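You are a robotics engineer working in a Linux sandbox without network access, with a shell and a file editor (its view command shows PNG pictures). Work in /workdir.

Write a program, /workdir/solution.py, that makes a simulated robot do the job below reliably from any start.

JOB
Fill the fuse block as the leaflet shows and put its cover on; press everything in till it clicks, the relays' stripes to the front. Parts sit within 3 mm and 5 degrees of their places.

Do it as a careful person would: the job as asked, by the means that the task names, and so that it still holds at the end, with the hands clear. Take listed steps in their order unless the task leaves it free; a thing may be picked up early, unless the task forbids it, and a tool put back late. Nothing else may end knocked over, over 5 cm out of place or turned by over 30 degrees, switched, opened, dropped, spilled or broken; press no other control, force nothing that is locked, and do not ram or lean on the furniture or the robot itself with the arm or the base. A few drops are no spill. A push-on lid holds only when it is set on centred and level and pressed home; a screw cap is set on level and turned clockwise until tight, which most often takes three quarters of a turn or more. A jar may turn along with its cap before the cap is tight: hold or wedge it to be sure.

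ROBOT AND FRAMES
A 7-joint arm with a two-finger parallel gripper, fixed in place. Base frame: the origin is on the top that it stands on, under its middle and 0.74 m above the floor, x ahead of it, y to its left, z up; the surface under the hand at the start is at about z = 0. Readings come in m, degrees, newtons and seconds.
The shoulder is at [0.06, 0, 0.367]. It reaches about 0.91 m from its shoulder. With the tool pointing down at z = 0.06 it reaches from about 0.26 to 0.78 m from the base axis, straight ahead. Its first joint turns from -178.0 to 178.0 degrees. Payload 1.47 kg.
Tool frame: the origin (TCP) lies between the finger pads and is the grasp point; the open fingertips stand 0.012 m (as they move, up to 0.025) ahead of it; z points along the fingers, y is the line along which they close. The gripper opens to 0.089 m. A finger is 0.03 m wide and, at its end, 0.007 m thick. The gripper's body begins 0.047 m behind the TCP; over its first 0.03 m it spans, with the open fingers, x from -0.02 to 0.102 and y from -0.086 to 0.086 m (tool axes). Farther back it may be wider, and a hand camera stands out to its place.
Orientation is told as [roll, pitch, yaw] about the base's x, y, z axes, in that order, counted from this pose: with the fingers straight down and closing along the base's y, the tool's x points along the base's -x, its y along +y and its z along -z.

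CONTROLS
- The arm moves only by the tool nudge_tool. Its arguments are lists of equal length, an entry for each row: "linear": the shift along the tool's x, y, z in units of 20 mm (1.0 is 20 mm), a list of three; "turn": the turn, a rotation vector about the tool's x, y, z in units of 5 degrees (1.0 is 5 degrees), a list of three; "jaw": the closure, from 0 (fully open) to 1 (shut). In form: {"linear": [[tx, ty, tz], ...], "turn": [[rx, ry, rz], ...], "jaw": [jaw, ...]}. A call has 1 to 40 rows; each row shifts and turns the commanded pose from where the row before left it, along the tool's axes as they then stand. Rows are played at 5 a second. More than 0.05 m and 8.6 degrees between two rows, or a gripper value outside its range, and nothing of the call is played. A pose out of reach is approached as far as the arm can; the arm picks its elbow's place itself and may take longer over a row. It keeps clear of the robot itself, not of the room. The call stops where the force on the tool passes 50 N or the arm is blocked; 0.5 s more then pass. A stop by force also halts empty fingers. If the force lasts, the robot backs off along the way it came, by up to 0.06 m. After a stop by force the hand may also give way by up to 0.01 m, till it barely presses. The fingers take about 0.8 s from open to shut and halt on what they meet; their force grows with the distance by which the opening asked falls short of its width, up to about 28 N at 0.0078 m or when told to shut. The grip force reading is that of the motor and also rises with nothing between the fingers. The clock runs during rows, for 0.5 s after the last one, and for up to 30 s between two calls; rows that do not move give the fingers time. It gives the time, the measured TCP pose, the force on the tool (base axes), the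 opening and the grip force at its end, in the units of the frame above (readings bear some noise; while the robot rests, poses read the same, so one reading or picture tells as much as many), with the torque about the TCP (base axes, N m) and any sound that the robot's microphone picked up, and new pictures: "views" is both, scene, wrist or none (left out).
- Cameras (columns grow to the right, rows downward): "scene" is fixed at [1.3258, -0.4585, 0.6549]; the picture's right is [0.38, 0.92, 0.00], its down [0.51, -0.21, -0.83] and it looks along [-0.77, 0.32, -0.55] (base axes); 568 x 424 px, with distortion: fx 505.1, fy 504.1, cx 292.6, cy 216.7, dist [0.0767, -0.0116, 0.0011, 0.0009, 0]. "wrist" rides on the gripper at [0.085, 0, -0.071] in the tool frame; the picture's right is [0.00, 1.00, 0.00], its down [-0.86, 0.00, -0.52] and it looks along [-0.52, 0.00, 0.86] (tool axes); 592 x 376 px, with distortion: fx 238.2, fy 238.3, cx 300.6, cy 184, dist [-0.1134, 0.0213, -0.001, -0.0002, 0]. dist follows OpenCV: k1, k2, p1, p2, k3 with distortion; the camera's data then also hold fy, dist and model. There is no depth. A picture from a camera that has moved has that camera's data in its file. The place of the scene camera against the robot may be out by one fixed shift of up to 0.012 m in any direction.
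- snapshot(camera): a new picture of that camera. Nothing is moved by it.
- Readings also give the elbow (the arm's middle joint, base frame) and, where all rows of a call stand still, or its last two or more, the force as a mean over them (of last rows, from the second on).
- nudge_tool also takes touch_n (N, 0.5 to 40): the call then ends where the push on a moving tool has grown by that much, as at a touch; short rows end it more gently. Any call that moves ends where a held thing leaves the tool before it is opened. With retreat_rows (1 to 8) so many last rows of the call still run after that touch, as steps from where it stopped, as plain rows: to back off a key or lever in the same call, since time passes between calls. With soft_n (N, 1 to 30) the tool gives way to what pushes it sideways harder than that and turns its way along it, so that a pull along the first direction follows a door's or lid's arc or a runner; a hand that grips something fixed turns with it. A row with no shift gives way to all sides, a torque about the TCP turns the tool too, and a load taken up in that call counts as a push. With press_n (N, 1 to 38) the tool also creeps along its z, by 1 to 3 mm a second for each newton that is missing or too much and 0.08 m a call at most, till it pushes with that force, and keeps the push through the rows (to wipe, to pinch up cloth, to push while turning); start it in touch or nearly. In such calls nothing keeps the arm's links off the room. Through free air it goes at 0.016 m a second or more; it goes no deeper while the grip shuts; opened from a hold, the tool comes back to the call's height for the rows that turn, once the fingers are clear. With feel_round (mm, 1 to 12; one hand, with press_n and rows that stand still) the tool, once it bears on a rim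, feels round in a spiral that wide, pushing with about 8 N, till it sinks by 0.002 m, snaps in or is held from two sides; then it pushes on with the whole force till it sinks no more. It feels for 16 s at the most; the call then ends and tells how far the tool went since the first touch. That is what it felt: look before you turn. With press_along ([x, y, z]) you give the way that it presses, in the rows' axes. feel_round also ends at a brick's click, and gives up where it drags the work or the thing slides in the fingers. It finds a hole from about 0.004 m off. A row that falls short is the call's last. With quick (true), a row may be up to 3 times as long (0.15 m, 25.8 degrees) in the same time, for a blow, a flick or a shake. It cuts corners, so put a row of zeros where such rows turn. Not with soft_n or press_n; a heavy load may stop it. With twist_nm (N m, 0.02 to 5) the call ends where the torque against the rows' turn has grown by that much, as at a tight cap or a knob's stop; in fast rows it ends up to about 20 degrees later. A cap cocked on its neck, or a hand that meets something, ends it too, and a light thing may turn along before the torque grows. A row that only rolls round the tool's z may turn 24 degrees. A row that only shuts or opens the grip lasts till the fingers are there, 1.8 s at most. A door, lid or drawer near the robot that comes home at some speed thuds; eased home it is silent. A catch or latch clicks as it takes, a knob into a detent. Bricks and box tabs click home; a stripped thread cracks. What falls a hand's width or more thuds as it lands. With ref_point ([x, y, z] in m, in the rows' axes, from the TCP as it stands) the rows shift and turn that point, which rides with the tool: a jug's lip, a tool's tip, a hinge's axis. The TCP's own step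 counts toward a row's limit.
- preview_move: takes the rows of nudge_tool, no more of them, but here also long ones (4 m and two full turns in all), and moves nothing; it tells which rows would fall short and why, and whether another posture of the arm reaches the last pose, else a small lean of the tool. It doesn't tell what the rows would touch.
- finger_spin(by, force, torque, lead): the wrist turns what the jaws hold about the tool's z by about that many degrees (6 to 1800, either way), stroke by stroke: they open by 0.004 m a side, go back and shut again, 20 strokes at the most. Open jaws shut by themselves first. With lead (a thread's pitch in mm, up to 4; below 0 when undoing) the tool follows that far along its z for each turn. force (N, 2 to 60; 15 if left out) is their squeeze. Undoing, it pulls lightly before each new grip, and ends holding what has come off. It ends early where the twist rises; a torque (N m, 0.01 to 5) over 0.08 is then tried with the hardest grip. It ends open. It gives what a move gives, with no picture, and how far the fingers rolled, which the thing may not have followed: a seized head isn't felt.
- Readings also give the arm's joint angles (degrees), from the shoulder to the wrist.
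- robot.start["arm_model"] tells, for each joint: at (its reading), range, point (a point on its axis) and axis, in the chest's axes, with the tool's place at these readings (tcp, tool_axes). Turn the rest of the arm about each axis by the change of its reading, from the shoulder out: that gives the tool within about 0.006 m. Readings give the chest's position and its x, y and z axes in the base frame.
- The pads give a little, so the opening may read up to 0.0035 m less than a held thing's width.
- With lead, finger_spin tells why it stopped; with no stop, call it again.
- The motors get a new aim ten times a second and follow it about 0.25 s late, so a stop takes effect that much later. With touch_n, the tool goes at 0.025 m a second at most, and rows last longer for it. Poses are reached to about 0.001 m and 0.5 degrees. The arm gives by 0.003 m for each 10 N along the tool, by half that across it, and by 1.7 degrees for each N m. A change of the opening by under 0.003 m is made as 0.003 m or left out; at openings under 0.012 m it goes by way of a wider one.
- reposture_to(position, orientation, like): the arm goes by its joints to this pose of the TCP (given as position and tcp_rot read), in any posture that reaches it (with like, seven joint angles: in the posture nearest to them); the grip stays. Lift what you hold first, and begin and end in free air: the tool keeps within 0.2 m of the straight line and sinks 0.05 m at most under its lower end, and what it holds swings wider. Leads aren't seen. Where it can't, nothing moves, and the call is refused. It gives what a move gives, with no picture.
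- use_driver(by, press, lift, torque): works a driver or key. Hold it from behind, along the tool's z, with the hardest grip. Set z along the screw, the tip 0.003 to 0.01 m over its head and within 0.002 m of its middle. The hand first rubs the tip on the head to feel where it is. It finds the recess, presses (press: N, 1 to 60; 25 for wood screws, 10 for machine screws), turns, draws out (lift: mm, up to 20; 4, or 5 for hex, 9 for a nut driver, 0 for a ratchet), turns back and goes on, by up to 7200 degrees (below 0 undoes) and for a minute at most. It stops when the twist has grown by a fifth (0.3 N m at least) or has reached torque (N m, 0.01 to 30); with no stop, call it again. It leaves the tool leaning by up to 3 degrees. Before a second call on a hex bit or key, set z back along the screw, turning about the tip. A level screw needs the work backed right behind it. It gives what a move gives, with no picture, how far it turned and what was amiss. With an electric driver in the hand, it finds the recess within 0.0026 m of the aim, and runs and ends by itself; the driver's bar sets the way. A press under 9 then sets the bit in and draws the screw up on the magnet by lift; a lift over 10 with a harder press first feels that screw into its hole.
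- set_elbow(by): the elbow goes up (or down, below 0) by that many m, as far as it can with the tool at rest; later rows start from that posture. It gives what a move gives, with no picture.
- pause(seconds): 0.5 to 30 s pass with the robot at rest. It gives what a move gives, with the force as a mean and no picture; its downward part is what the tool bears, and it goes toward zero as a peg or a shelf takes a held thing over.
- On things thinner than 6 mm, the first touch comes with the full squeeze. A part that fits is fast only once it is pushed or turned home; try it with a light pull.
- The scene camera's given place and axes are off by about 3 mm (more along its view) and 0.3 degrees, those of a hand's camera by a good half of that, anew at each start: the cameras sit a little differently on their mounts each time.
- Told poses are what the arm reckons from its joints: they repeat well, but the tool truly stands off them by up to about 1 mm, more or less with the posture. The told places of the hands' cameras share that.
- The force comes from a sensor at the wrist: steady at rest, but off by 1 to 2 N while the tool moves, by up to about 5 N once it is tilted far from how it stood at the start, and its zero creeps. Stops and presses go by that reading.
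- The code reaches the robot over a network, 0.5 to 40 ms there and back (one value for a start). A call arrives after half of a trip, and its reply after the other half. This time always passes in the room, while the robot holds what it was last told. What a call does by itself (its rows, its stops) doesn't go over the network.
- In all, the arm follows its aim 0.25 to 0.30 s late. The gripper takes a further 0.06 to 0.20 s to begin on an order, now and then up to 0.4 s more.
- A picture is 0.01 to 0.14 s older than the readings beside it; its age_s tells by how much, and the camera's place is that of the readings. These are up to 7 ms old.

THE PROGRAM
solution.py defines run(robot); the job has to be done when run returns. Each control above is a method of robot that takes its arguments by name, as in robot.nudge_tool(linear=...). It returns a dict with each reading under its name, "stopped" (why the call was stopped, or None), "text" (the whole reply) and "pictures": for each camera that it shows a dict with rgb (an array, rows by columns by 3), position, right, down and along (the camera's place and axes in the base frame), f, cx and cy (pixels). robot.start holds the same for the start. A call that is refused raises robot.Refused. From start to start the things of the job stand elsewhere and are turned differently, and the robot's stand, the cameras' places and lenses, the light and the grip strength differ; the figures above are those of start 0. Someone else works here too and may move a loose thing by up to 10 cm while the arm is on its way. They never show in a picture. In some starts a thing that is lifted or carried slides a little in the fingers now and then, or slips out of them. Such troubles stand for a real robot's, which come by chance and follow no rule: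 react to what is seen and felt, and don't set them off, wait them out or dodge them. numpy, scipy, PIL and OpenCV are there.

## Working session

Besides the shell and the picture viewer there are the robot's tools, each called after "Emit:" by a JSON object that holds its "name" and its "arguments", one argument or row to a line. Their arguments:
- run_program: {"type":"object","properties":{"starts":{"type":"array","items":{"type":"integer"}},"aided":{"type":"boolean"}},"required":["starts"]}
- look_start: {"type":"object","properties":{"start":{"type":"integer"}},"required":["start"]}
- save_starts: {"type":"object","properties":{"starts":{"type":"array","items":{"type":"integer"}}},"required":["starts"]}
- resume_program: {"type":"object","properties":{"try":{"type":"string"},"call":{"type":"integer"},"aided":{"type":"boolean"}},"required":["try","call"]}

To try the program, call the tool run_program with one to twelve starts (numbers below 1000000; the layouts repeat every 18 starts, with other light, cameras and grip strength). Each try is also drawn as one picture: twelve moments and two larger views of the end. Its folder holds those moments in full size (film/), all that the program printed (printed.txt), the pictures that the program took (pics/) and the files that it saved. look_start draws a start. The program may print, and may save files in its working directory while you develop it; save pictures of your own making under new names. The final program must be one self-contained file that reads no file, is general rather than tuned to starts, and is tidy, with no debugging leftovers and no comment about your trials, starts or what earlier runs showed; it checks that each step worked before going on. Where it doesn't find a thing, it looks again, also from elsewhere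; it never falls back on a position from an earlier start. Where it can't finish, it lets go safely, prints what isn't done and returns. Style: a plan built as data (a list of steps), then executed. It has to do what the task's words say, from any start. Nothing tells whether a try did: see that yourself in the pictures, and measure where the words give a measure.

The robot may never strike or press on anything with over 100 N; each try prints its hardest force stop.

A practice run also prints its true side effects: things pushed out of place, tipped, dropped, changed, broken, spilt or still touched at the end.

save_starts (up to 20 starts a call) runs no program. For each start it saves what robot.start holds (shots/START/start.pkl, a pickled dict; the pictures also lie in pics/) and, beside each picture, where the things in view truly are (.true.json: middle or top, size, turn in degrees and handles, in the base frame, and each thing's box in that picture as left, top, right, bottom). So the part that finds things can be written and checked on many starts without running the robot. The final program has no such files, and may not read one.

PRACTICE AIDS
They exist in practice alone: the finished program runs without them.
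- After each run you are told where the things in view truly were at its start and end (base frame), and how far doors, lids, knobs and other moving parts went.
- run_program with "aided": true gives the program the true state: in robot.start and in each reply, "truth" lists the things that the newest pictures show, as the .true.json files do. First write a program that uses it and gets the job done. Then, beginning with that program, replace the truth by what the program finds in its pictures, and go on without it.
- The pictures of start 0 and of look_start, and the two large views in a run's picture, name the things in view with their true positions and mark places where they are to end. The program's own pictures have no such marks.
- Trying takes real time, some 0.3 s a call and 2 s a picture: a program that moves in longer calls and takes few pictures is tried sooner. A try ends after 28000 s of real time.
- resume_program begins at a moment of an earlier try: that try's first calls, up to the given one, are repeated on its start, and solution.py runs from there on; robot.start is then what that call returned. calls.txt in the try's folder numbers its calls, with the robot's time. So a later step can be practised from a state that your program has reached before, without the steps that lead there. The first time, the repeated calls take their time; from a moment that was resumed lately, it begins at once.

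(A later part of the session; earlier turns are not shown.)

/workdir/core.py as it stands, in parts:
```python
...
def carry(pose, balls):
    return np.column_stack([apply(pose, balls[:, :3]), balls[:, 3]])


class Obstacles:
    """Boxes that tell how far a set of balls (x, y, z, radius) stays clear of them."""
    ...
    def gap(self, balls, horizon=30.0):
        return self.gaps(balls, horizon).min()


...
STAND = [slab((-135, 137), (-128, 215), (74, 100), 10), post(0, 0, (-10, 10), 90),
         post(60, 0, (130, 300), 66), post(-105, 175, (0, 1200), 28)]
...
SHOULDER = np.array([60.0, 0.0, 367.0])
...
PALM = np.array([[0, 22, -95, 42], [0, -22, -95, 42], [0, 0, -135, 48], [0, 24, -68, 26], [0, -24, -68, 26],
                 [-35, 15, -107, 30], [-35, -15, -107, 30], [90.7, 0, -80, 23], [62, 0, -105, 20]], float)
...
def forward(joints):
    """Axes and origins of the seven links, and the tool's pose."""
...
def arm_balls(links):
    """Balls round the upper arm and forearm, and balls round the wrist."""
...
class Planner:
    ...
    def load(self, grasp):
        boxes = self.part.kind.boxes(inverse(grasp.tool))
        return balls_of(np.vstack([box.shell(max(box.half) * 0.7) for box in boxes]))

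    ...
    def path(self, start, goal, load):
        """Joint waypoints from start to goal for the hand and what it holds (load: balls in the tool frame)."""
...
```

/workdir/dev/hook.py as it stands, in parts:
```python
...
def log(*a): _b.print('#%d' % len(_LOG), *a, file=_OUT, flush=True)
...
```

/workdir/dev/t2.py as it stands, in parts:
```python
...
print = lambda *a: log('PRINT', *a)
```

```bash
cd /workdir && cat src/1_geometry.py; sed -n 140,241p src/2_models.py
```

```text
"""Fills a fuse block as its leaflet shows and puts the cover on.

Lengths are in millimetres and angles in degrees. A pose is a 4 x 4 matrix in the base frame.
The bench frame has its origin under the block's middle, x to the right and y to the back.
"""
import itertools
from dataclasses import dataclass, field

import cv2
import numpy as np
from scipy.optimize import least_squares
from scipy.spatial.transform import Rotation


class Trouble(Exception):
    """A step did not work out, and may be tried again."""


class Lost(Exception):
    """A step cannot be done."""


# ---------------------------------------------------------------- geometry

X, Y, Z = np.eye(3)
CORNERS = np.array(list(itertools.product((-1, 1), repeat=3)), float)
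FINGERS_DOWN = np.diag([-1.0, 1.0, -1.0])


def rot(axis, angle):
    """Rotation matrices about axis 0, 1 or 2, for one angle or an array of them."""
    angle = np.radians(angle)
    i, j = (axis + 1) % 3, (axis + 2) % 3
    matrix = np.zeros(np.shape(angle) + (3, 3))
    matrix[..., axis, axis] = 1
    matrix[..., i, i] = matrix[..., j, j] = np.cos(angle)
    matrix[..., j, i] = np.sin(angle)
    matrix[..., i, j] = -np.sin(angle)
    return matrix


def frame(place=(0, 0, 0), axes=np.eye(3)):
    pose = np.eye(4)
    pose[:3, :3], pose[:3, 3] = axes, place
    return pose


def level(x, y, z=0.0, yaw=0.0):
    return frame((x, y, z), rot(2, yaw))


def nudged(pose, change):
    """The pose shifted and turned along its own axes by six numbers."""
    return pose @ frame(change[:3], Rotation.from_rotvec(np.radians(change[3:])).as_matrix())


def moved(pose, shift):
    return frame(pose[:3, 3] + shift, pose[:3, :3])


def inverse(pose):
    return frame(-pose[:3, 3] @ pose[:3, :3], pose[:3, :3].T)


def apply(pose, points):
    return np.asarray(points, float) @ pose[:3, :3].T + pose[:3, 3]


def apply_each(poses, points):
    return points @ poses[:, :3, :3].transpose(0, 2, 1) + poses[:, None, :3, 3]


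def apart(a, b):
    return float(np.linalg.norm(a[:3, 3] - b[:3, 3]))


def turn_between(a, b):
    return np.degrees(Rotation.from_matrix(a[:3, :3].T @ b[:3, :3]).as_rotvec())


def heading_of(vector):
    return float(np.degrees(np.arctan2(vector[1], vector[0])))


def tool_axes(heading, lean=0.0):
    """Fingers down with the camera looking along the heading; lean tips the fingers that way."""
    return rot(2, heading) @ rot(1, -lean) @ FINGERS_DOWN


def grid(*values):
    return np.array(list(itertools.product(*values)), float)


@dataclass(eq=False)
class Box:
    pose: np.ndarray
    half: tuple
    rounding: float = 0.0

    def at(self, pose):
        return Box(pose @ self.pose, self.half, self.rounding)

    def corners(self, extra=0.0):
        return apply(self.pose, CORNERS * (np.array(self.half) + self.rounding + extra))

    def shell(self, spacing):
        """Points spread over the box's faces."""
        points = grid(*(np.linspace(-1, 1, 2 + int(2 * h / spacing)) for h in self.half))
        return apply(self.pose, points[np.abs(points).max(1) > 0.999] * self.half)


def slab(x, y, z, rounding=0.0):
    """A box from its ranges along the three axes."""
    ranges = np.array([x, y, z], float)
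    return Box(frame(ranges.mean(1)), tuple(np.ptp(ranges, axis=1) / 2), rounding)


def post(x, y, z, radius):
    return slab((x, x), (y, y), z, radius)


def balls_of(points, radius=0.0):
    return np.column_stack([points, np.full(len(points), radius)])


def carry(pose, balls):
    return np.column_stack([apply(pose, balls[:, :3]), balls[:, 3]])


class Obstacles:
    """Boxes that tell how far a set of balls (x, y, z, radius) stays clear of them."""

    def __init__(self, boxes):
        self.axes = np.array([box.pose[:3, :3] for box in boxes])
        self.middles = np.array([box.pose[:3, 3] for box in boxes])
        self.halves = np.array([box.half for box in boxes])
        self.roundings = np.array([box.rounding for box in boxes])
        corners = np.array([box.corners() for box in boxes])
        self.low, self.high = corners.min(1), corners.max(1)

    def gaps(self, balls, horizon=30.0):
        points, radii = balls[:, :3], balls[:, 3:]
        near = ((self.high > (points - radii).min(0) - horizon)
                & (self.low < (points + radii).max(0) + horizon)).all(1)
        if not near.any():
            return np.full(len(balls), horizon)
        beyond = np.abs((points - self.middles[near, None]) @ self.axes[near]) - self.halves[near, None]
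        distance = np.linalg.norm(np.maximum(beyond, 0), axis=2) + np.minimum(beyond.max(2), 0)
        return np.minimum((distance - self.roundings[near, None]).min(0) - radii[:, 0], horizon)

    def gap(self, balls, horizon=30.0):
        return self.gaps(balls, horizon).min()


    def furniture(self):
        if self.bench is None:
            return STAND + [slab((-2000, 2000), (-2000, 2000), (0, 270))]
        if self.leaflet is None:
            return STAND + [WALL.at(self.bench), LEAFLET_ROOM.at(self.bench)]
        sheet = Box(self.leaflet @ SHEET_PLANE @ SHEET.pose, SHEET.half, 4.0)
        return STAND + [WALL.at(self.bench), sheet, SHEET_PROP.at(self.leaflet)]

    def boxes(self, without=None):
        loose = [box for part in self.parts if part is not without for box in part.boxes()]
        return self.furniture() + self.fixtures() + loose

    def forget_round(self, part):
        """Drops what is known of a part's surroundings, so that they are looked at afresh."""
        self.barred, self.blocked = [], []
        self.parts = [other for other in self.parts
                      if other is part or other.seated or other.kind is COVER or apart(other.pose, part.pose) > 70]

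    def seats(self, socket):
        return [self.bench @ level(socket.x, socket.y, socket.kind.seat_z, turn) for turn in socket.kind.turns]


# ---------------------------------------------------------------- the robot's shape and joints

FULL_OPENING = 89.0
SHOULDER = np.array([60.0, 0.0, 367.0])
LINKS = np.array([[0, 0, 0], [0, 0, 0], [52.5, 0, 293], [-77.5, 0, 342.5], [0, 0, 0], [-76, 0, 97], [0, 0, 150]])
JOINT_LOW = np.array([-172, -112, -170, 33, -168, -88, -163.0])
JOINT_HIGH = np.array([125, 114, 170, 174, 168, 168, 163.0])
FLIP = np.array([-1.0, -1.0, 1.0])
PALM = np.array([[0, 22, -95, 42], [0, -22, -95, 42], [0, 0, -135, 48], [0, 24, -68, 26], [0, -24, -68, 26],
                 [-35, 15, -107, 30], [-35, -15, -107, 30], [90.7, 0, -80, 23], [62, 0, -105, 20]], float)


def tip_z(opening):
    """How far the fingertips stand ahead of the TCP."""
    return np.sqrt(55.0 ** 2 - (opening / 2 - 9) ** 2) - 29.5


def hand_balls(opening):
    blade = np.vstack([grid(np.linspace(-15, 15, 7), (0,), (0, -7, -15, -24, -33)),
                       grid(np.linspace(-15, 15, 7), (1,), (0, -3, -6, -9, -12, -15, -19, -24, -29, -34))])
    blade[:, 1] *= 7 - 0.45 * blade[:, 2]
    finger = np.vstack([balls_of(blade), balls_of(grid((-8, 8), (12,), (-46,)), 15),
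                        balls_of(grid((-8, 8), (25,), (-61,)), 17)])
    finger += (0, opening / 2, tip_z(opening), 0)
    return np.vstack([finger, finger * (1, -1, 1, 1), PALM])


def forward(joints):
    """Axes and origins of the seven links, and the tool's pose."""
    axes, place, links = np.eye(3), SHOULDER, []
    for i, angle in enumerate(joints):
        axes = axes @ rot(2 - i % 2, angle)
        links.append((axes, place))
        place = place + axes @ LINKS[i]
    return links, frame(place, axes * FLIP)


def arm_balls(links):
    """Balls round the upper arm and forearm, and balls round the wrist."""
    (upper, shoulder), (fore, elbow), (wrist_axes, wrist) = links[2], links[3], links[5]
    limb = [shoulder + upper @ p for p in ((0, 0, 150), (0, 0, 220), LINKS[2])]
    limb += [elbow + fore @ p for p in ((-60, 0, 70), (-77.5, 0, 150), (-77.5, 0, 230))]
    joint = [wrist, wrist + wrist_axes @ (-76, 0, 10), wrist + wrist_axes @ (-76, 0, 60)]
    return balls_of(limb, 72), np.column_stack([joint, (76, 56, 48)])


def postures(pose):
    """The sets of joint angles that reach a pose with the arm facing it, sampled along the last joint."""
    a, b = LINKS[2], LINKS[3]
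    q7 = np.arange(JOINT_LOW[6], JOINT_HIGH[6], 2.0)
    axes6 = (pose[:3, :3] * FLIP) @ rot(2, -q7)
    back = SHOULDER - (pose[:3, 3] - LINKS[6, 2] * pose[:3, 2] - axes6 @ LINKS[5])
    bend = ((back ** 2).sum(1) - a @ a - b @ b) / (2 * np.linalg.norm(a) * np.linalg.norm(b))
    found = []
    with np.errstate(invalid='ignore'):
        q4 = np.degrees(np.arctan2(a[0], a[2]) - np.arctan2(b[0], b[2]) + np.arccos(bend))
        in4, in6 = -(rot(1, -q4) @ a + b), np.einsum('nji,nj->ni', axes6, back)
        spread = np.arccos(in4[:, 2] / np.hypot(in6[:, 0], in6[:, 2]))
        for wrist_side in (1, -1):
            q6 = np.degrees(wrist_side * spread - np.arctan2(in6[:, 0], in6[:, 2]))
            in5 = np.einsum('nij,nj->ni', rot(1, q6), in6)
            q5 = np.degrees(np.arctan2(0, in4[:, 0]) - np.arctan2(in5[:, 1], in5[:, 0]))
            axes3 = axes6 @ rot(1, -q6) @ rot(2, -q5) @ rot(1, -q4)
            for side in (1, -1):
                q1 = np.degrees(np.arctan2(side * axes3[:, 1, 2], side * axes3[:, 0, 2]))
                q2 = np.degrees(side * np.arccos(axes3[:, 2, 2]))
                q3 = np.degrees(np.arctan2(side * axes3[:, 2, 1], -side * axes3[:, 2, 0]))
                found.append(np.column_stack([q1, q2, q3, q4, q5, q6, q7]))
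        joints = (np.vstack(found) + 180) % 360 - 180
        facing = np.cos(np.radians(joints[:, 0] - heading_of(pose[:3, 3] - 150 * pose[:3, 2] - SHOULDER))) > 0
        return joints[facing & ((joints >= JOINT_LOW) & (joints <= JOINT_HIGH)).all(1)]


def awkwardness(joints):
    """Low for an elbow that is up and joints that are far from their limits."""
    room = np.minimum(joints - JOINT_LOW, JOINT_HIGH - joints)
    return ((joints[..., 2] / 45) ** 2 + 0.25 * (joints[..., 4] / 60) ** 2 + 0.4 * (joints[..., 5] < 0)
            + (np.maximum(0, 1 - room / 12) ** 2).sum(-1))
```

```bash
cd /workdir && cat > dev/r1.py <<'E'
import sys, glob, pickle, numpy as np
sys.path.insert(0, '.')
from core import *
rows = []
for d in sorted(glob.glob('runs/0[23]*_start*')):
    try: L = pickle.load(open(d + '/log.pkl', 'rb'))['log']
    except Exception as e: continue
    q = None
    for n, (name, k, r) in enumerate(L):
        if name == 'reposture_to' and q is not None:
            rows.append((d[5:], n + 1, q, np.array(k['like']), 0 if r is None else (2 if r['stopped'] else 1), None if r is None else np.array(r['joint angles'])))
        if r and 'joint angles' in r: q = np.array(r['joint angles'])
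pickle.dump(rows, open('dev/swings.pkl', 'wb'))
print(len(rows), np.bincount([r[4] for r in rows]))
E
python dev/r1.py; cat > dev/r2.py <<'E'
import sys, pickle, numpy as np
sys.path.insert(0, '.')
from core import *
np.set_printoptions(precision=0, suppress=True, linewidth=200)
rows = pickle.load(open('dev/swings.pkl', 'rb'))
def feats(j):
    links, pose = forward(j)
    limb, wrist = arm_balls(links)
    palm = carry(pose, PALM)
    own = (np.linalg.norm(palm[:, None, :3] - limb[:, :3], axis=2) - palm[:, 3:] - 45).min()
    sh = (np.linalg.norm(palm[:, :3] - SHOULDER, axis=1) - palm[:, 3] - 95).min()
    col = Obstacles(STAND[2:3]); pl = Obstacles(STAND[:1])
    return np.array([own, sh, col.gap(wrist, 200), col.gap(palm, 200), pl.gap(wrist, 200), pl.gap(palm, 200), np.linalg.norm(links[5][1] - SHOULDER)])
print('small refused or stopped')
for d, n, a, b, s, got in rows:
    if s == 2 or s == 0 and np.abs(a - b).max() < 30: print(d, n, s, a, b, feats(a), feats(b))
ok = np.array([feats(r[5]) for r in rows if r[4] == 1])
print(np.percentile(ok, [0, 0.1, 1, 5], axis=0))
E
python dev/r2.py
```

```text
10635 [  332 10297     6]
small refused or stopped
020_start15 788 0 [ -7. -21.  49. 172. -39.  89.  26.] [ -5. -16.  77. 169. -34.  87.  22.] [128.  15.  56.  27. 163. 133. 183.] [129.  20.  60.  21. 114. 105. 196.]
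020_start15 789 0 [ -7. -21.  49. 172. -39.  89.  26.] [ -6. -18.  63. 170. -37.  88.  24.] [128.  15.  56.  27. 163. 133. 183.] [129.  18.  58.  25. 137. 122. 189.]
020_start15 792 0 [-43.  -6.  41. 174. -61.  71.  58.] [-28. -14.  60. 172. -59.  83.  38.] [142.  66.  32.  41. 119.  60. 171.] [133.  56.  47.  63. 144. 133. 182.]
020_start15 793 0 [-43.  -6.  41. 174. -61.  71.  58.] [-35. -10.  51. 173. -60.  77.  48.] [142.  66.  32.  41. 119.  60. 171.] [138.  63.  40.  54. 138.  98. 176.]
020_start15 796 0 [-29.  11.  63. 169. -59.  80.  53.] [-22.  -8.  87. 171. -52.  85.  45.] [135.  70.  52.  28.  96.  56. 198.] [131.  44.  42.  34.  96. 100. 183.]
020_start15 797 0 [-29.  11.  63. 169. -59.  80.  53.] [-26.   1.  75. 170. -55.  82.  49.] [135.  70.  52.  28.  96.  56. 198.] [133.  57.  49.  34. 102.  80. 191.]
020_start15 799 0 [-14.   1.  57. 170. -50.  82.  48.] [ -5.   2.  61. 170. -50.  80.  47.] [134.  50.  49.  23. 105.  73. 191.] [136.  52.  46.  18.  91.  61. 189.]
021_start41 366 0 [ -73.   13.   50.  153.   18.   47. -156.] [ -88.   21.   69.  169.   23.   43. -155.] [153. 153. 141. 143. 200. 142. 279.] [154. 102.  47.  49. 124.  46. 195.]
021_start41 368 0 [ -80.   16.   59.  161.   21.   45. -156.] [ -88.   21.   69.  169.   23.   43. -155.] [154. 125.  95.  99. 167.  92. 238.] [154. 102.  47.  49. 124.  46. 195.]
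021_start41 370 0 [ -63.   17.   62.  155.   14.   43. -154.] [ -88.   21.   69.  169.   23.   43. -155.] [154. 150. 129. 137. 200. 142. 268.] [154. 102.  47.  49. 124.  46. 195.]
021_start41 372 0 [ -77.   19.   66.  162.   18.   43. -155.] [ -88.   21.   69.  169.   23.   43. -155.] [154. 123.  87.  97. 171.  89. 231.] [154. 102.  47.  49. 124.  46. 195.]
021_start41 373 0 [ -77.   19.   66.  162.   18.   43. -155.] [ -88.   21.   69.  169.   23.   43. -155.] [154. 123.  87.  97. 171.  89. 231.] [154. 102.  47.  49. 124.  46. 195.]
021_start41 374 0 [ -77.   19.   66.  162.   18.   43. -155.] [ -88.   21.   69.  169.   23.   43. -155.] [154. 123.  87.  97. 171.  89. 231.] [154. 102.  47.  49. 124.  46. 195.]
021_start46 186 0 [-94.  37.  38. 161. -19. -47. -65.] [-105.   49.   59.  174.  -19.  -43.  -61.] [ 95. 225.  66. 200.  78. 171. 239.] [101. 158.   2. 160.  98. 162. 170.]
021_start46 188 0 [-97.  42.  46. 167. -21. -46. -60.] [-105.   49.   59.  174.  -19.  -43.  -61.] [ 97. 192.  30. 188.  79. 151. 205.] [101. 158.   2. 160.  98. 162. 170.]
022_start0 469 0 [-92.  48.  59. 148. -38. -48. -93.] [-91.  73.  48. 172. -11. -51. -89.] [ 95. 274. 149. 200. 167. 200. 304.] [ 90. 169. -10. 136.  69. 132. 180.]
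022_start0 471 0 [-90.  59.  52. 160. -28. -50. -88.] [-91.  73.  48. 172. -11. -51. -89.] [ 91. 225.  65. 200.  93. 200. 245.] [ 90. 169. -10. 136.  69. 132. 180.]
022_start0 473 0 [-88.  64.  48. 165. -22. -51. -84.] [-91.  73.  48. 172. -11. -51. -89.] [ 90. 199.  24. 184.  69. 176. 215.] [ 90. 169. -10. 136.  69. 132. 180.]
022_start0 474 0 [-88.  64.  48. 165. -22. -51. -84.] [-84.  44.  52. 174. -16. -52. -80.] [ 90. 199.  24. 184.  69. 176. 215.] [ 89. 157.  -5. 154.  90. 163. 170.]
022_start0 476 0 [-85.  53.  50. 170. -19. -52. -81.] [-84.  44.  52. 174. -16. -52. -80.] [ 89. 178.  11. 171.  80. 173. 193.] [ 89. 157.  -5. 154.  90. 163. 170.]
022_start0 477 0 [-85.  53.  50. 170. -19. -52. -81.] [-91.  73.  48. 172. -11. -51. -89.] [ 89. 178.  11. 171.  80. 173. 193.] [ 90. 169. -10. 136.  69. 132. 180.]
022_start0 479 0 [-86.  61.  47. 171. -17. -52. -82.] [-91.  73.  48. 172. -11. -51. -89.] [ 89. 174.  -2. 153.  68. 150. 188.] [ 90. 169. -10. 136.  69. 132. 180.]
022_start0 480 0 [-86.  61.  47. 171. -17. -52. -82.] [-91.  73.  48. 172. -11. -51. -89.] [ 89. 174.  -2. 153.  68. 150. 188.] [ 90. 169. -10. 136.  69. 132. 180.]
022_start10 286 0 [-96.  48.  62. 167. -15. -28. -47.] [-107.   53.   62.  174.  -13.  -42.  -67.] [119. 193.  43. 194. 118. 192. 204.] [103. 161.   6. 163. 105. 165. 170.]
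022_start10 287 0 [-96.  48.  62. 167. -15. -28. -47.] [-101.   50.   62.  171.  -14.  -35.  -57.] [119. 193.  43. 194. 118. 192. 204.] [111. 178.  24. 179. 110. 179. 187.]
022_start12 214 0 [-76. -26.   7. 157.  13.  53. -28.] [-67. -43.   8. 173.   6.  57.  -5.] [151. 133. 152. 164. 200. 200. 257.] [150.  59.  75.  80. 200. 142. 175.]
022_start12 216 0 [-71. -34.   7. 165.   9.  55. -16.] [-67. -43.   8. 173.   6.  57.  -5.] [151.  93. 113. 120. 200. 176. 216.] [150.  59.  75.  80. 200. 142. 175.]
022_start12 217 0 [-71. -34.   7. 165.   9.  55. -16.] [-67. -43.   8. 173.   6.  57.  -5.] [151.  93. 113. 120. 200. 176. 216.] [150.  59.  75.  80. 200. 142. 175.]
022_start12 218 0 [-71. -34.   7. 165.   9.  55. -16.] [-67. -43.   8. 173.   6.  57.  -5.] [151.  93. 113. 120. 200. 176. 216.] [150.  59.  75.  80. 200. 142. 175.]
022_start12 219 0 [-71. -34.   7. 165.   9.  55. -16.] [-67. -43.   8. 173.   6.  57.  -5.] [151.  93. 113. 120. 200. 176. 216.] [150.  59.  75.  80. 200. 142. 175.]
022_start12 220 0 [-71. -34.   7. 165.   9.  55. -16.] [-69. -41.   4. 165.  -6.  68. -25.] [151.  93. 113. 120. 200. 176. 216.] [144.  59. 121.  95. 200. 177. 218.]
022_start12 329 0 [-85. -26.  16. 168.  -1.  55. -15.] [-78. -45.  21. 173.  17.  58. -13.] [151.  78.  90.  89. 200. 113. 202.] [149.  59.  76.  80. 200. 142. 177.]
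022_start12 331 0 [-79. -35.  16. 170.   6.  57. -12.] [-78. -45.  21. 173.  17.  58. -13.] [150.  68.  84.  84. 200. 127. 190.] [149.  59.  76.  80. 200. 142. 177.]
022_start12 332 0 [-79. -35.  16. 170.   6.  57. -12.] [-78. -45.  21. 173.  17.  58. -13.] [150.  68.  84.  84. 200. 127. 190.] [149.  59.  76.  80. 200. 142. 177.]
022_start12 333 0 [-79. -35.  16. 170.   6.  57. -12.] [-78. -45.  21. 173.  17.  58. -13.] [150.  68.  84.  84. 200. 127. 190.] [149.  59.  76.  80. 200. 142. 177.]
022_start12 334 0 [-79. -35.  16. 170.   6.  57. -12.] [-78. -45.  21. 173.  17.  58. -13.] [150.  68.  84.  84. 200. 127. 190.] [149.  59.  76.  80. 200. 142. 177.]
022_start2 79 2 [ -3. -10.  -2. 105.  -0.  60.  35.] [ -4.  16.   2. 136.  -1.  28. -91.] [149. 376. 200. 200. 200. 200. 491.] [155. 304. 200. 200. 200. 200. 361.]
022_start9 58 0 [-18.  12.   7. 129. -85. -23.  29.] [-21.   5.   6. 121. -55.   5.  24.] [125. 316. 200. 200. 200. 200. 394.] [147. 388. 200. 200. 200. 200. 426.]
022_start9 208 0 [  6.   3.   9. 171. -25. -13. 141.] [ 36. -18. -15. 173.  -5.   7. 127.] [135. 164.  38. 165. 156. 141. 184.] [148. 144.  50. 165. 200. 177. 174.]
022_start9 352 0 [  43.   10.  -27.  172.   -0.   -6. -136.] [  22.  -12.  -16.  173.  -29.   15. -119.] [140. 163.  28. 111. 136.  72. 181.] [151. 135.  46. 111. 198. 104. 176.]
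023_start53 11 0 [-74. -37.  12. 118.   9.  76.  -4.] [-69. -42.  11. 142.   9.  56.  -3.] [139. 278. 200. 200. 200. 200. 441.] [150. 201. 200. 200. 200. 200. 330.]
023_start53 13 0 [-71. -40.  11. 130.   8.  66.  -3.] [-69. -42.  11. 142.   9.  56.  -3.] [145. 240. 200. 200. 200. 200. 387.] [150. 201. 200. 200. 200. 200. 330.]
023_start53 15 0 [-83. -43.  18. 131.  16.  67. -10.] [-69. -42.  11. 142.   9.  56.  -3.] [145. 233. 200. 200. 200. 200. 382.] [150. 201. 200. 200. 200. 200. 330.]
023_start53 16 0 [-83. -43.  18. 131.  16.  67. -10.] [-69. -42.  11. 142.   9.  56.  -3.] [145. 233. 200. 200. 200. 200. 382.] [150. 201. 200. 200. 200. 200. 330.]
023_start53 17 0 [-83. -43.  18. 131.  16.  67. -10.] [-69. -42.  11. 142.   9.  56.  -3.] [145. 233. 200. 200. 200. 200. 382.] [150. 201. 200. 200. 200. 200. 330.]
023_start56 471 0 [-102.   27.   80.  162.   17.   48.  -79.] [-122.   31.   91.  169.   19.   43.  -75.] [153. 132.  93. 107. 182. 123. 233.] [154. 112.  58.  83. 161. 108. 196.]
023_start56 473 0 [-112.   28.   85.  165.   19.   46.  -78.] [-122.   31.   91.  169.   19.   43.  -75.] [154. 122.  76.  94. 171. 116. 215.] [154. 112.  58.  83. 161. 108. 196.]
023_start59 354 0 [ -69.   11.   49.  154.   21.   47. -156.] [ -85.   19.   69.  170.   27.   43. -157.] [153. 154. 138. 145. 200. 145. 275.] [154. 103.  45.  48. 123.  45. 193.]
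023_start59 356 0 [ -76.   15.   59.  162.   24.   45. -157.] [ -85.   19.   69.  170.   27.   43. -157.] [154. 126.  91.  97. 166.  91. 234.] [154. 103.  45.  48. 123.  45. 193.]
023_start59 360 0 [ -62.    5.   47.  166.   32.   54. -160.] [ -85.   19.   69.  170.   27.   43. -157.] [151.  97.  73.  56. 143.  60. 214.] [154. 103.  45.  48. 123.  45. 193.]
023_start59 362 0 [ -72.   12.   57.  167.   30.   48. -159.] [ -85.   19.   69.  170.   27.   43. -157.] [153. 100.  58.  46. 126.  45. 204.] [154. 103.  45.  48. 123.  45. 193.]
023_start59 363 0 [ -72.   12.   57.  167.   30.   48. -159.] [ -85.   19.   69.  170.   27.   43. -157.] [153. 100.  58.  46. 126.  45. 204.] [154. 103.  45.  48. 123.  45. 193.]
023_start59 364 0 [ -72.   12.   57.  167.   30.   48. -159.] [ -85.   19.   69.  170.   27.   43. -157.] [153. 100.  58.  46. 126.  45. 204.] [154. 103.  45.  48. 123.  45. 193.]
033_start1017 528 2 [ 10.  68.  -4.  41.  11.  57. 152.] [  6.  14.   0. 131.   2.  51.   5.] [150. 571. 200. 200. 200. 200. 641.] [152. 274. 200. 200. 200. 200. 385.]
033_start1036 172 0 [-91.  41.  45. 166. -23. -40. -40.] [-104.   48.   57.  174.  -20.  -44.  -59.] [105. 200.  39. 193.  84. 163. 214.] [101. 158.   1. 160.  96. 162. 171.]
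033_start1036 174 0 [-95.  44.  49. 170. -23. -43. -47.] [-104.   48.   57.  174.  -20.  -44.  -59.] [101. 179.  18. 175.  84. 159. 193.] [101. 158.   1. 160.  96. 162. 171.]
033_start1036 175 0 [-95.  44.  49. 170. -23. -43. -47.] [-116.   28.   68.  172.  -38.  -33.  -25.] [101. 179.  18. 175.  84. 159. 193.] [114. 157.  26. 175. 125. 190. 179.]
033_start1036 176 0 [-95.  44.  49. 170. -23. -43. -47.] [-105.   36.   59.  171.  -30.  -38.  -36.] [101. 179.  18. 175.  84. 159. 193.] [108. 168.  25. 179. 108. 182. 186.]
033_start1052 32 2 [ -17.   49.    1.   82.   -1.   48. -106.] [ -15.   11.   -2.  143.    1.   26. -107.] [153. 505. 200. 200. 200. 200. 564.] [154. 272. 191. 200. 200. 200. 326.]
033_start1154 410 0 [-102.   27.   79.  162.   17.   48.  -79.] [-122.   31.   90.  169.   19.   43.  -75.] [153. 132.  93. 106. 181. 122. 233.] [154. 112.  58.  82. 160. 107. 196.]
033_start1154 412 0 [-112.   28.   85.  165.   19.   46.  -78.] [-122.   31.   90.  169.   19.   43.  -75.] [154. 122.  76.  94. 170. 115. 216.] [154. 112.  58.  82. 160. 107. 196.]
033_start1154 618 2 [ -8.  57.  -0.  65.   4.  73. -10.] [ -28.   23.   -2.  129.    1.   28. -151.] [141. 498. 200. 200. 200. 200. 605.] [155. 314. 200. 200. 200. 200. 391.]
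033_start1157 449 0 [ -72.   12.   50.  153.   18.   47. -154.] [ -88.   21.   70.  169.   23.   42. -155.] [153. 155. 138. 144. 200. 143. 276.] [154. 102.  47.  49. 124.  46. 195.]
033_start1157 451 0 [ -80.   16.   60.  161.   20.   45. -154.] [ -88.   21.   70.  169.   23.   42. -155.] [154. 127.  93.  98. 165.  91. 236.] [154. 102.  47.  49. 124.  46. 195.]
033_start1157 455 0 [ -66.    6.   48.  165.   29.   54. -159.] [ -88.   21.   70.  169.   23.   42. -155.] [151.  97.  75.  58. 143.  60. 217.] [154. 102.  47.  49. 124.  46. 195.]
033_start1157 457 0 [ -76.   13.   58.  167.   26.   48. -157.] [ -88.   21.   70.  169.   23.   42. -155.] [153.  99.  60.  47. 127.  46. 207.] [154. 102.  47.  49. 124.  46. 195.]
033_start1157 458 0 [ -76.   13.   58.  167.   26.   48. -157.] [ -88.   21.   70.  169.   23.   42. -155.] [153.  99.  60.  47. 127.  46. 207.] [154. 102.  47.  49. 124.  46. 195.]
033_start1157 459 0 [ -76.   13.   58.  167.   26.   48. -157.] [ -88.   21.   70.  169.   23.   42. -155.] [153.  99.  60.  47. 127.  46. 207.] [154. 102.  47.  49. 124.  46. 195.]
034_start1108 188 0 [-95.  47.  60. 167. -22. -28. -42.] [-107.   53.   62.  174.  -13.  -42.  -67.] [119. 193.  43. 195. 113. 193. 206.] [103. 161.   6. 163. 105. 165. 171.]
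034_start1108 189 0 [-95.  47.  60. 167. -22. -28. -42.] [-101.   50.   61.  170.  -17.  -35.  -54.] [119. 193.  43. 195. 113. 193. 206.] [111. 178.  24. 179. 107. 180. 188.]
034_start1108 202 0 [-59.  15.  50. 172. -18. -30. -80.] [-46.  -1.  50. 174. -18. -24. -83.] [117. 168.  25. 173. 136. 183. 179.] [123. 158.  27. 172. 160. 189. 170.]
034_start1108 203 2 [-59.  15.  50. 172. -18. -30. -80.] [-52.   7.  50. 173. -18. -27. -81.] [117. 168.  25. 173. 136. 183. 179.] [120. 163.  26. 173. 149. 186. 174.]
034_start1108 424 2 [  -2.   18.    2.  137.   -2.   24. -148.] [  38.   12.    2.  147.   -1.   21. -139.] [154. 283. 200. 200. 200. 200. 355.] [153. 251. 171. 200. 200. 122. 309.]
[[ 50.  13. -10.  23.  25.  23. 168.]
 [ 66.  33.  12.  32.  58.  40. 170.]
 [ 88.  68.  56.  76. 117.  73. 188.]
 [119. 115.  93. 119. 177. 126. 224.]]
```

```bash
cd /workdir && cat > dev/r3.py <<'E'
import sys, glob, pickle, numpy as np
sys.path.insert(0, '.')
from core import *
np.set_printoptions(precision=0, suppress=True, linewidth=200)
col = Obstacles(STAND[2:3])
def cg(j):
    limb, wrist = arm_balls(forward(j)[0]); return col.gap(np.vstack([limb[2:], wrist]), 200)
for d in sorted(glob.glob('runs/02[13]_start*') + glob.glob('runs/03[34]_start*')):
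    L = pickle.load(open(d + '/log.pkl', 'rb'))['log']
    out = []; last = None
    for n, (name, k, r) in enumerate(L):
        if r and 'joint angles' in r:
            q = np.array(r['joint angles'])
            if q[3] > 168.5 or cg(q) < 45:
                if last is None or n - last > 8: out.append([n + 1, q[3], cg(q), r['gripper_width'] * 1e3, r['grip_force']])
                out[-1][1] = max(out[-1][1], q[3]); out[-1][2] = min(out[-1][2], cg(q)); last = n
    if out: print(d[5:], int(d.split('start')[1]) % 18, ' | '.join('#%d q%.0f c%.0f %s' % (a, b, c, 'H' if f > 10 and w > 4 else '') for a, b, c, w, f in out))
E
python dev/r3.py
```

```text
021_start40 4 #477 q172 c64 H
021_start41 5 #356 q169 c78  | #377 q169 c39 
021_start42 6 #24 q174 c28  | #382 q169 c73  | #596 q169 c61 
021_start44 8 #329 q174 c33 
021_start45 9 #186 q170 c52  | #368 q169 c77 
021_start46 10 #132 q169 c60  | #187 q174 c5 
021_start47 11 #59 q170 c56  | #595 q172 c42 
021_start49 13 #453 q172 c42 
021_start50 14 #117 q169 c60 
021_start51 15 #505 q174 c34 
023_start52 16 #198 q158 c44  | #225 q174 c10 
023_start55 1 #129 q169 c59 
023_start56 2 #474 q166 c40 
023_start57 3 #176 q170 c55 
023_start59 5 #377 q164 c40 
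023_start60 6 #27 q174 c28  | #402 q169 c73  | #603 q169 c61 
023_start62 8 #359 q174 c35 
023_start63 9 #4 q170 c54  | #175 q170 c54  | #372 q169 c61 
033_start1017 9 #184 q170 c57  | #372 q169 c62 
033_start1036 10 #132 q169 c59  | #171 q170 c5 
033_start1039 13 #395 q173 c39 
033_start1052 8 #364 q174 c35 
033_start1070 8 #329 q174 c35 
033_start1099 1 #7 q169 c42  | #124 q169 c60 
033_start1153 1 #9 q169 c42  | #130 q169 c60  | #534 q171 c23  | #718 q176 c-9  | #892 q171 c85  | #993 q171 c22  | #1112 q171 c84  | #1213 q170 c85  | #1261 q170 c85 
033_start1154 2 #413 q166 c39 
033_start1157 5 #462 q169 c81  | #472 q164 c38 
034_start1005 15 #302 q174 c-7  | #499 q174 c35 
034_start1014 6 #27 q174 c28  | #408 q169 c75  | #613 q169 c60 
034_start1104 6 #23 q174 c30  | #417 q169 c72  | #610 q169 c60 
034_start1108 10 #148 q169 c60  | #187 q172 c9 
034_start1109 11 #59 q170 c57  | #595 q172 c43 
034_start1111 13 #383 q173 c41 
034_start1153 1 #9 q169 c41  | #133 q169 c60 
034_start53 17 #27 q173 c23  | #95 q170 c59  | #310 q172 c43 H | #488 q169 c65  | #500 q169 c63  | #540 q174 c24 
```

```bash
cd /workdir && python - <<'E'
import sys, pickle, numpy as np
sys.path.insert(0, '.')
from core import *
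np.set_printoptions(precision=0, suppress=True, linewidth=200)
col = Obstacles(STAND[2:3])
def cg(j):
    limb, wrist = arm_balls(forward(j)[0]); return col.gap(np.vstack([limb[2:], wrist]), 200)
L = pickle.load(open('runs/034_start1108/log.pkl', 'rb'))['log']
for n in range(182, 212):
    name, k, r = L[n]
    q = np.array(k['like']) if r is None else np.array(r.get('joint angles', np.zeros(7)))
    links, pose = forward(q)
    print(n + 1, name[:6], 'REFUSED' if r is None else '', q, 'c%.0f' % cg(q), 'tcp', pose[:3, 3], 'wrist', links[5][1], 'elbow', links[3][1])
E
```

```text
183 repost  [-65.  36.  65. 149. -15.  11.   5.] c155 tcp [455. 130. 124.] wrist [356.   2. 326.] elbow [ 185. -151.  591.]
184 repost REFUSED [-107.   53.   62.  174.  -13.  -42.  -67.] c6 tcp [426. -76. 164.] wrist [196. -57. 282.] elbow [  32. -251.  525.]
185 repost  [-84.  43.  61. 161. -21. -16. -24.] c81 tcp [461.  33. 131.] wrist [274. -60. 284.] elbow [ 127. -214.  563.]
186 repost REFUSED [-107.   53.   62.  174.  -13.  -42.  -67.] c6 tcp [426. -76. 164.] wrist [196. -57. 282.] elbow [  32. -251.  525.]
187 repost  [-95.  47.  60. 167. -22. -28. -42.] c43 tcp [450. -19. 147.] wrist [232. -69. 276.] elbow [  86. -234.  549.]
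188 repost REFUSED [-107.   53.   62.  174.  -13.  -42.  -67.] c6 tcp [426. -76. 164.] wrist [196. -57. 282.] elbow [  32. -251.  525.]
189 repost REFUSED [-101.   50.   61.  170.  -17.  -35.  -54.] c24 tcp [441. -47. 157.] wrist [213. -64. 278.] elbow [  60. -244.  537.]
190 repost  [-92.  58.  56. 166. -21. -32. -39.] c38 tcp [454.  13. 137.] wrist [233. -50. 255.] elbow [  95. -266.  495.]
191 repost  [-90.  51.  49. 165. -15. -48. -40.] c39 tcp [ 451. -116.  128.] wrist [224. -77. 245.] elbow [  99. -250.  524.]
192 repost  [-90.  40.  50. 160. -17. -62. -63.] c78 tcp [ 483. -215.  228.] wrist [ 247. -117.  265.] elbow [ 101. -214.  569.]
193 repost  [-97.  65.  47. 167. -18. -48. -75.] c10 tcp [427. -77. 105.] wrist [202. -54. 231.] elbow [  64. -284.  457.]
194 nudge_  [-94.  81.  36. 157. -25. -50. -82.] c12 tcp [426. -75.  28.] wrist [206. -49. 162.] elbow [  71. -297.  371.]
195 snapsh  [0. 0. 0. 0. 0. 0. 0.] c200 tcp [ -41.    0. 1250.] wrist [  35.    0. 1002.] elbow [112.   0. 660.]
196 nudge_  [-94.  81.  36. 157. -26. -49. -82.] c13 tcp [426. -75.  29.] wrist [206. -50. 162.] elbow [  69. -298.  370.]
197 nudge_  [-97.  65.  46. 168. -19. -48. -74.] c9 tcp [426. -76. 105.] wrist [201. -54. 230.] elbow [  64. -283.  459.]
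198 repost REFUSED [-46.  -1.  50. 174. -18. -24. -83.] c27 tcp [407.  73. 157.] wrist [226.  11. 330.] elbow [108.   9. 661.]
199 repost  [-69.  31.  46. 170. -21. -36. -76.] c21 tcp [419.   9. 120.] wrist [218. -42. 273.] elbow [ 159. -156.  600.]
200 repost REFUSED [-46.  -1.  50. 174. -18. -24. -83.] c27 tcp [407.  73. 157.] wrist [226.  11. 330.] elbow [108.   9. 661.]
201 repost  [-59.  15.  50. 172. -18. -30. -80.] c25 tcp [414.  44. 136.] wrist [226. -17. 303.] elbow [150. -71. 642.]
202 repost REFUSED [-46.  -1.  50. 174. -18. -24. -83.] c27 tcp [407.  73. 157.] wrist [226.  11. 330.] elbow [108.   9. 661.]
203 repost  [-58.  14.  49. 172. -18. -30. -81.] c25 tcp [413.  45. 136.] wrist [226. -16. 304.] elbow [150. -68. 642.]
204 nudge_  [-55.   6.  42. 171. -38. -28. -62.] c36 tcp [413.  45. 154.] wrist [233. -39. 319.] elbow [129. -38. 654.]
205 repost REFUSED [ -16.  -10.    0.  105.    0.   60. -105.] c200 tcp [ 561. -147.  520.] wrist [395. -98. 712.] elbow [ 61.  -0. 665.]
206 repost REFUSED [-36.  -2.  21. 138. -19.  16. -83.] c200 tcp [ 559. -134.  282.] wrist [384. -86. 467.] elbow [103.  -8. 661.]
207 repost  [-46.   2.  31. 154. -33.  -6. -69.] c139 tcp [503. -60. 191.] wrist [321. -72. 375.] elbow [119. -23. 658.]
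208 repost  [-46.  -2.  31. 138. -18.  16. -84.] c200 tcp [ 559. -134.  282.] wrist [384. -85. 466.] elbow [103.  -6. 661.]
209 repost  [ -16.  -10.    0.  105.   -0.   60. -105.] c200 tcp [ 560. -148.  519.] wrist [395. -98. 711.] elbow [ 61.  -0. 665.]
210 repost  [  23.   45.   18.  104.   21.   79. -151.] c200 tcp [284. 339. 106.] wrist [448. 302. 302.] elbow [275. 111. 540.]
211 nudge_  [  23.   45.   18.  104.   21.   79. -151.] c200 tcp [284. 339. 106.] wrist [449. 302. 303.] elbow [275. 110. 541.]
212 nudge_  [  24.   54.   17.  100.   19.   74. -153.] c195 tcp [283. 340.  44.] wrist [447. 305. 240.] elbow [296. 123. 501.]
```

```bash
cd /workdir && cat > dev/r4.py <<'E'
import sys, glob, pickle, numpy as np
sys.path.insert(0, '.')
from core import *
np.set_printoptions(precision=0, suppress=True, linewidth=200)
col = Obstacles(STAND[2:3])
def cg(j):
    limb, wrist = arm_balls(forward(j)[0]); return col.gap(np.vstack([limb[2:], wrist]), 200)
for d in sorted(glob.glob('runs/02[13]_start*') + glob.glob('runs/03[34]_start*')):
    L = pickle.load(open(d + '/log.pkl', 'rb'))['log']
    for n, (name, k, r) in enumerate(L[:-1]):
        if name == 'reposture_to' and r and L[n + 1][0] != 'reposture_to':
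            q = np.array(r['joint angles'])
            if q[3] > 168 and q[5] < 10 or cg(q) < 30:
                nxt = L[n + 1][1].get('touch_n') or L[n + 2][1].get('touch_n')
                print(d[5:], int(d.split('start')[1]) % 18, n + 1, q, 'c%.0f' % cg(q), 'w%.0f' % (r['gripper_width'] * 1e3), 'touch', nxt, 'tcp', np.array(r['position']) * 1e3)
E
python dev/r4.py
```

```text
021_start46 10 190 [-97.  66.  46. 168. -18. -50. -76.] c5 w36 touch 6 tcp [423. -74. 104.]
023_start52 16 226 [ 58.  81. -52. 167.   4. -67.  85.] c20 w42 touch 6 tcp [ 403. -158.  105.]
033_start1036 10 178 [-97.  66.  46. 168. -18. -50. -76.] c5 w36 touch 6 tcp [422. -76. 104.]
033_start1099 1 7 [ -7.  12.  -6. 169. -43. -25.   0.] c42 w89 touch None tcp [382.  42. 100.]
033_start1153 1 9 [-16.  12.  -5. 169. -55. -25.  -1.] c42 w89 touch None tcp [368.  26. 100.]
034_start1005 15 302 [-91.  26.  22. 174.  19. -55.  -5.] c-7 w47 touch 6 tcp [ 127. -325.  106.]
034_start1108 10 10 [-16.  13.  -5. 168. -56. -24.   1.] c47 w89 touch None tcp [371.  26. 100.]
034_start1108 10 193 [-97.  65.  47. 167. -18. -48. -75.] c10 w36 touch 6 tcp [426. -76. 105.]
034_start1108 10 203 [-58.  14.  49. 172. -18. -30. -81.] c25 w29 touch None tcp [413.  44. 136.]
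034_start1153 1 9 [-16.  12.  -5. 169. -55. -25.  -1.] c41 w89 touch None tcp [368.  26. 100.]
```

```bash
cd /workdir && cat > dev/r5.py <<'E'
import sys, glob, pickle, numpy as np
np.set_printoptions(precision=0, suppress=True, linewidth=200)
Q = []
for d in sorted(glob.glob('runs/02[013]_start*') + glob.glob('runs/03[34]_start*')):
    L = pickle.load(open(d + '/log.pkl', 'rb'))['log']
    for n, (name, k, r) in enumerate(L[:-3]):
        if name == 'reposture_to' and r and L[n + 1][0] != 'reposture_to' and L[n + 2][1].get('touch_n') == 5:
            q = np.array(r['joint angles']); Q.append(q[3])
            if q[3] > 162: print(d[5:], int(d.split('start')[1]) % 18, n + 1, q, 'w%.0f' % (r['gripper_width'] * 1e3), 'tcp', np.array(r['position']) * 1e3)
print(len(Q), np.percentile(Q, [50, 90, 99, 100]))
E
python dev/r5.py
```

```text
020_start9 9 50 [  46.    2.  -38.  163.  -42.    2. -130.] w28 tcp [398.  86. 125.]
021_start46 10 356 [ 27.  -4. -12. 164. -79.  25. -45.] w29 tcp [362.  48. 124.]
021_start50 14 335 [ 14.  -4.   1. 164. -79.  25. -45.] w29 tcp [362.  48. 124.]
023_start55 1 339 [ 25.  -4. -10. 164. -79.  25. -45.] w29 tcp [361.  48. 124.]
033_start1036 10 308 [ 26.  -4. -11. 164. -80.  25. -44.] w29 tcp [361.  48. 123.]
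033_start1099 1 339 [ 27.  -4. -12. 164. -79.  26. -45.] w29 tcp [362.  48. 124.]
033_start1153 1 350 [ 27.  -4. -12. 164. -79.  25. -45.] w29 tcp [362.  48. 124.]
034_start1108 10 391 [ 27.  -4. -12. 164. -80.  25. -45.] w29 tcp [362.  48. 124.]
034_start1153 1 340 [ 25.  -4. -10. 164. -79.  25. -45.] w29 tcp [362.  48. 124.]
034_start53 17 238 [ 54.  -6.  -3. 165.  -1.  21. -38.] w9 tcp [245. 229. 126.]
034_start53 17 310 [ 44. -12.   2. 170.   1.  21. -45.] w9 tcp [244. 190. 126.]
979 [129. 149. 163. 170.]
```

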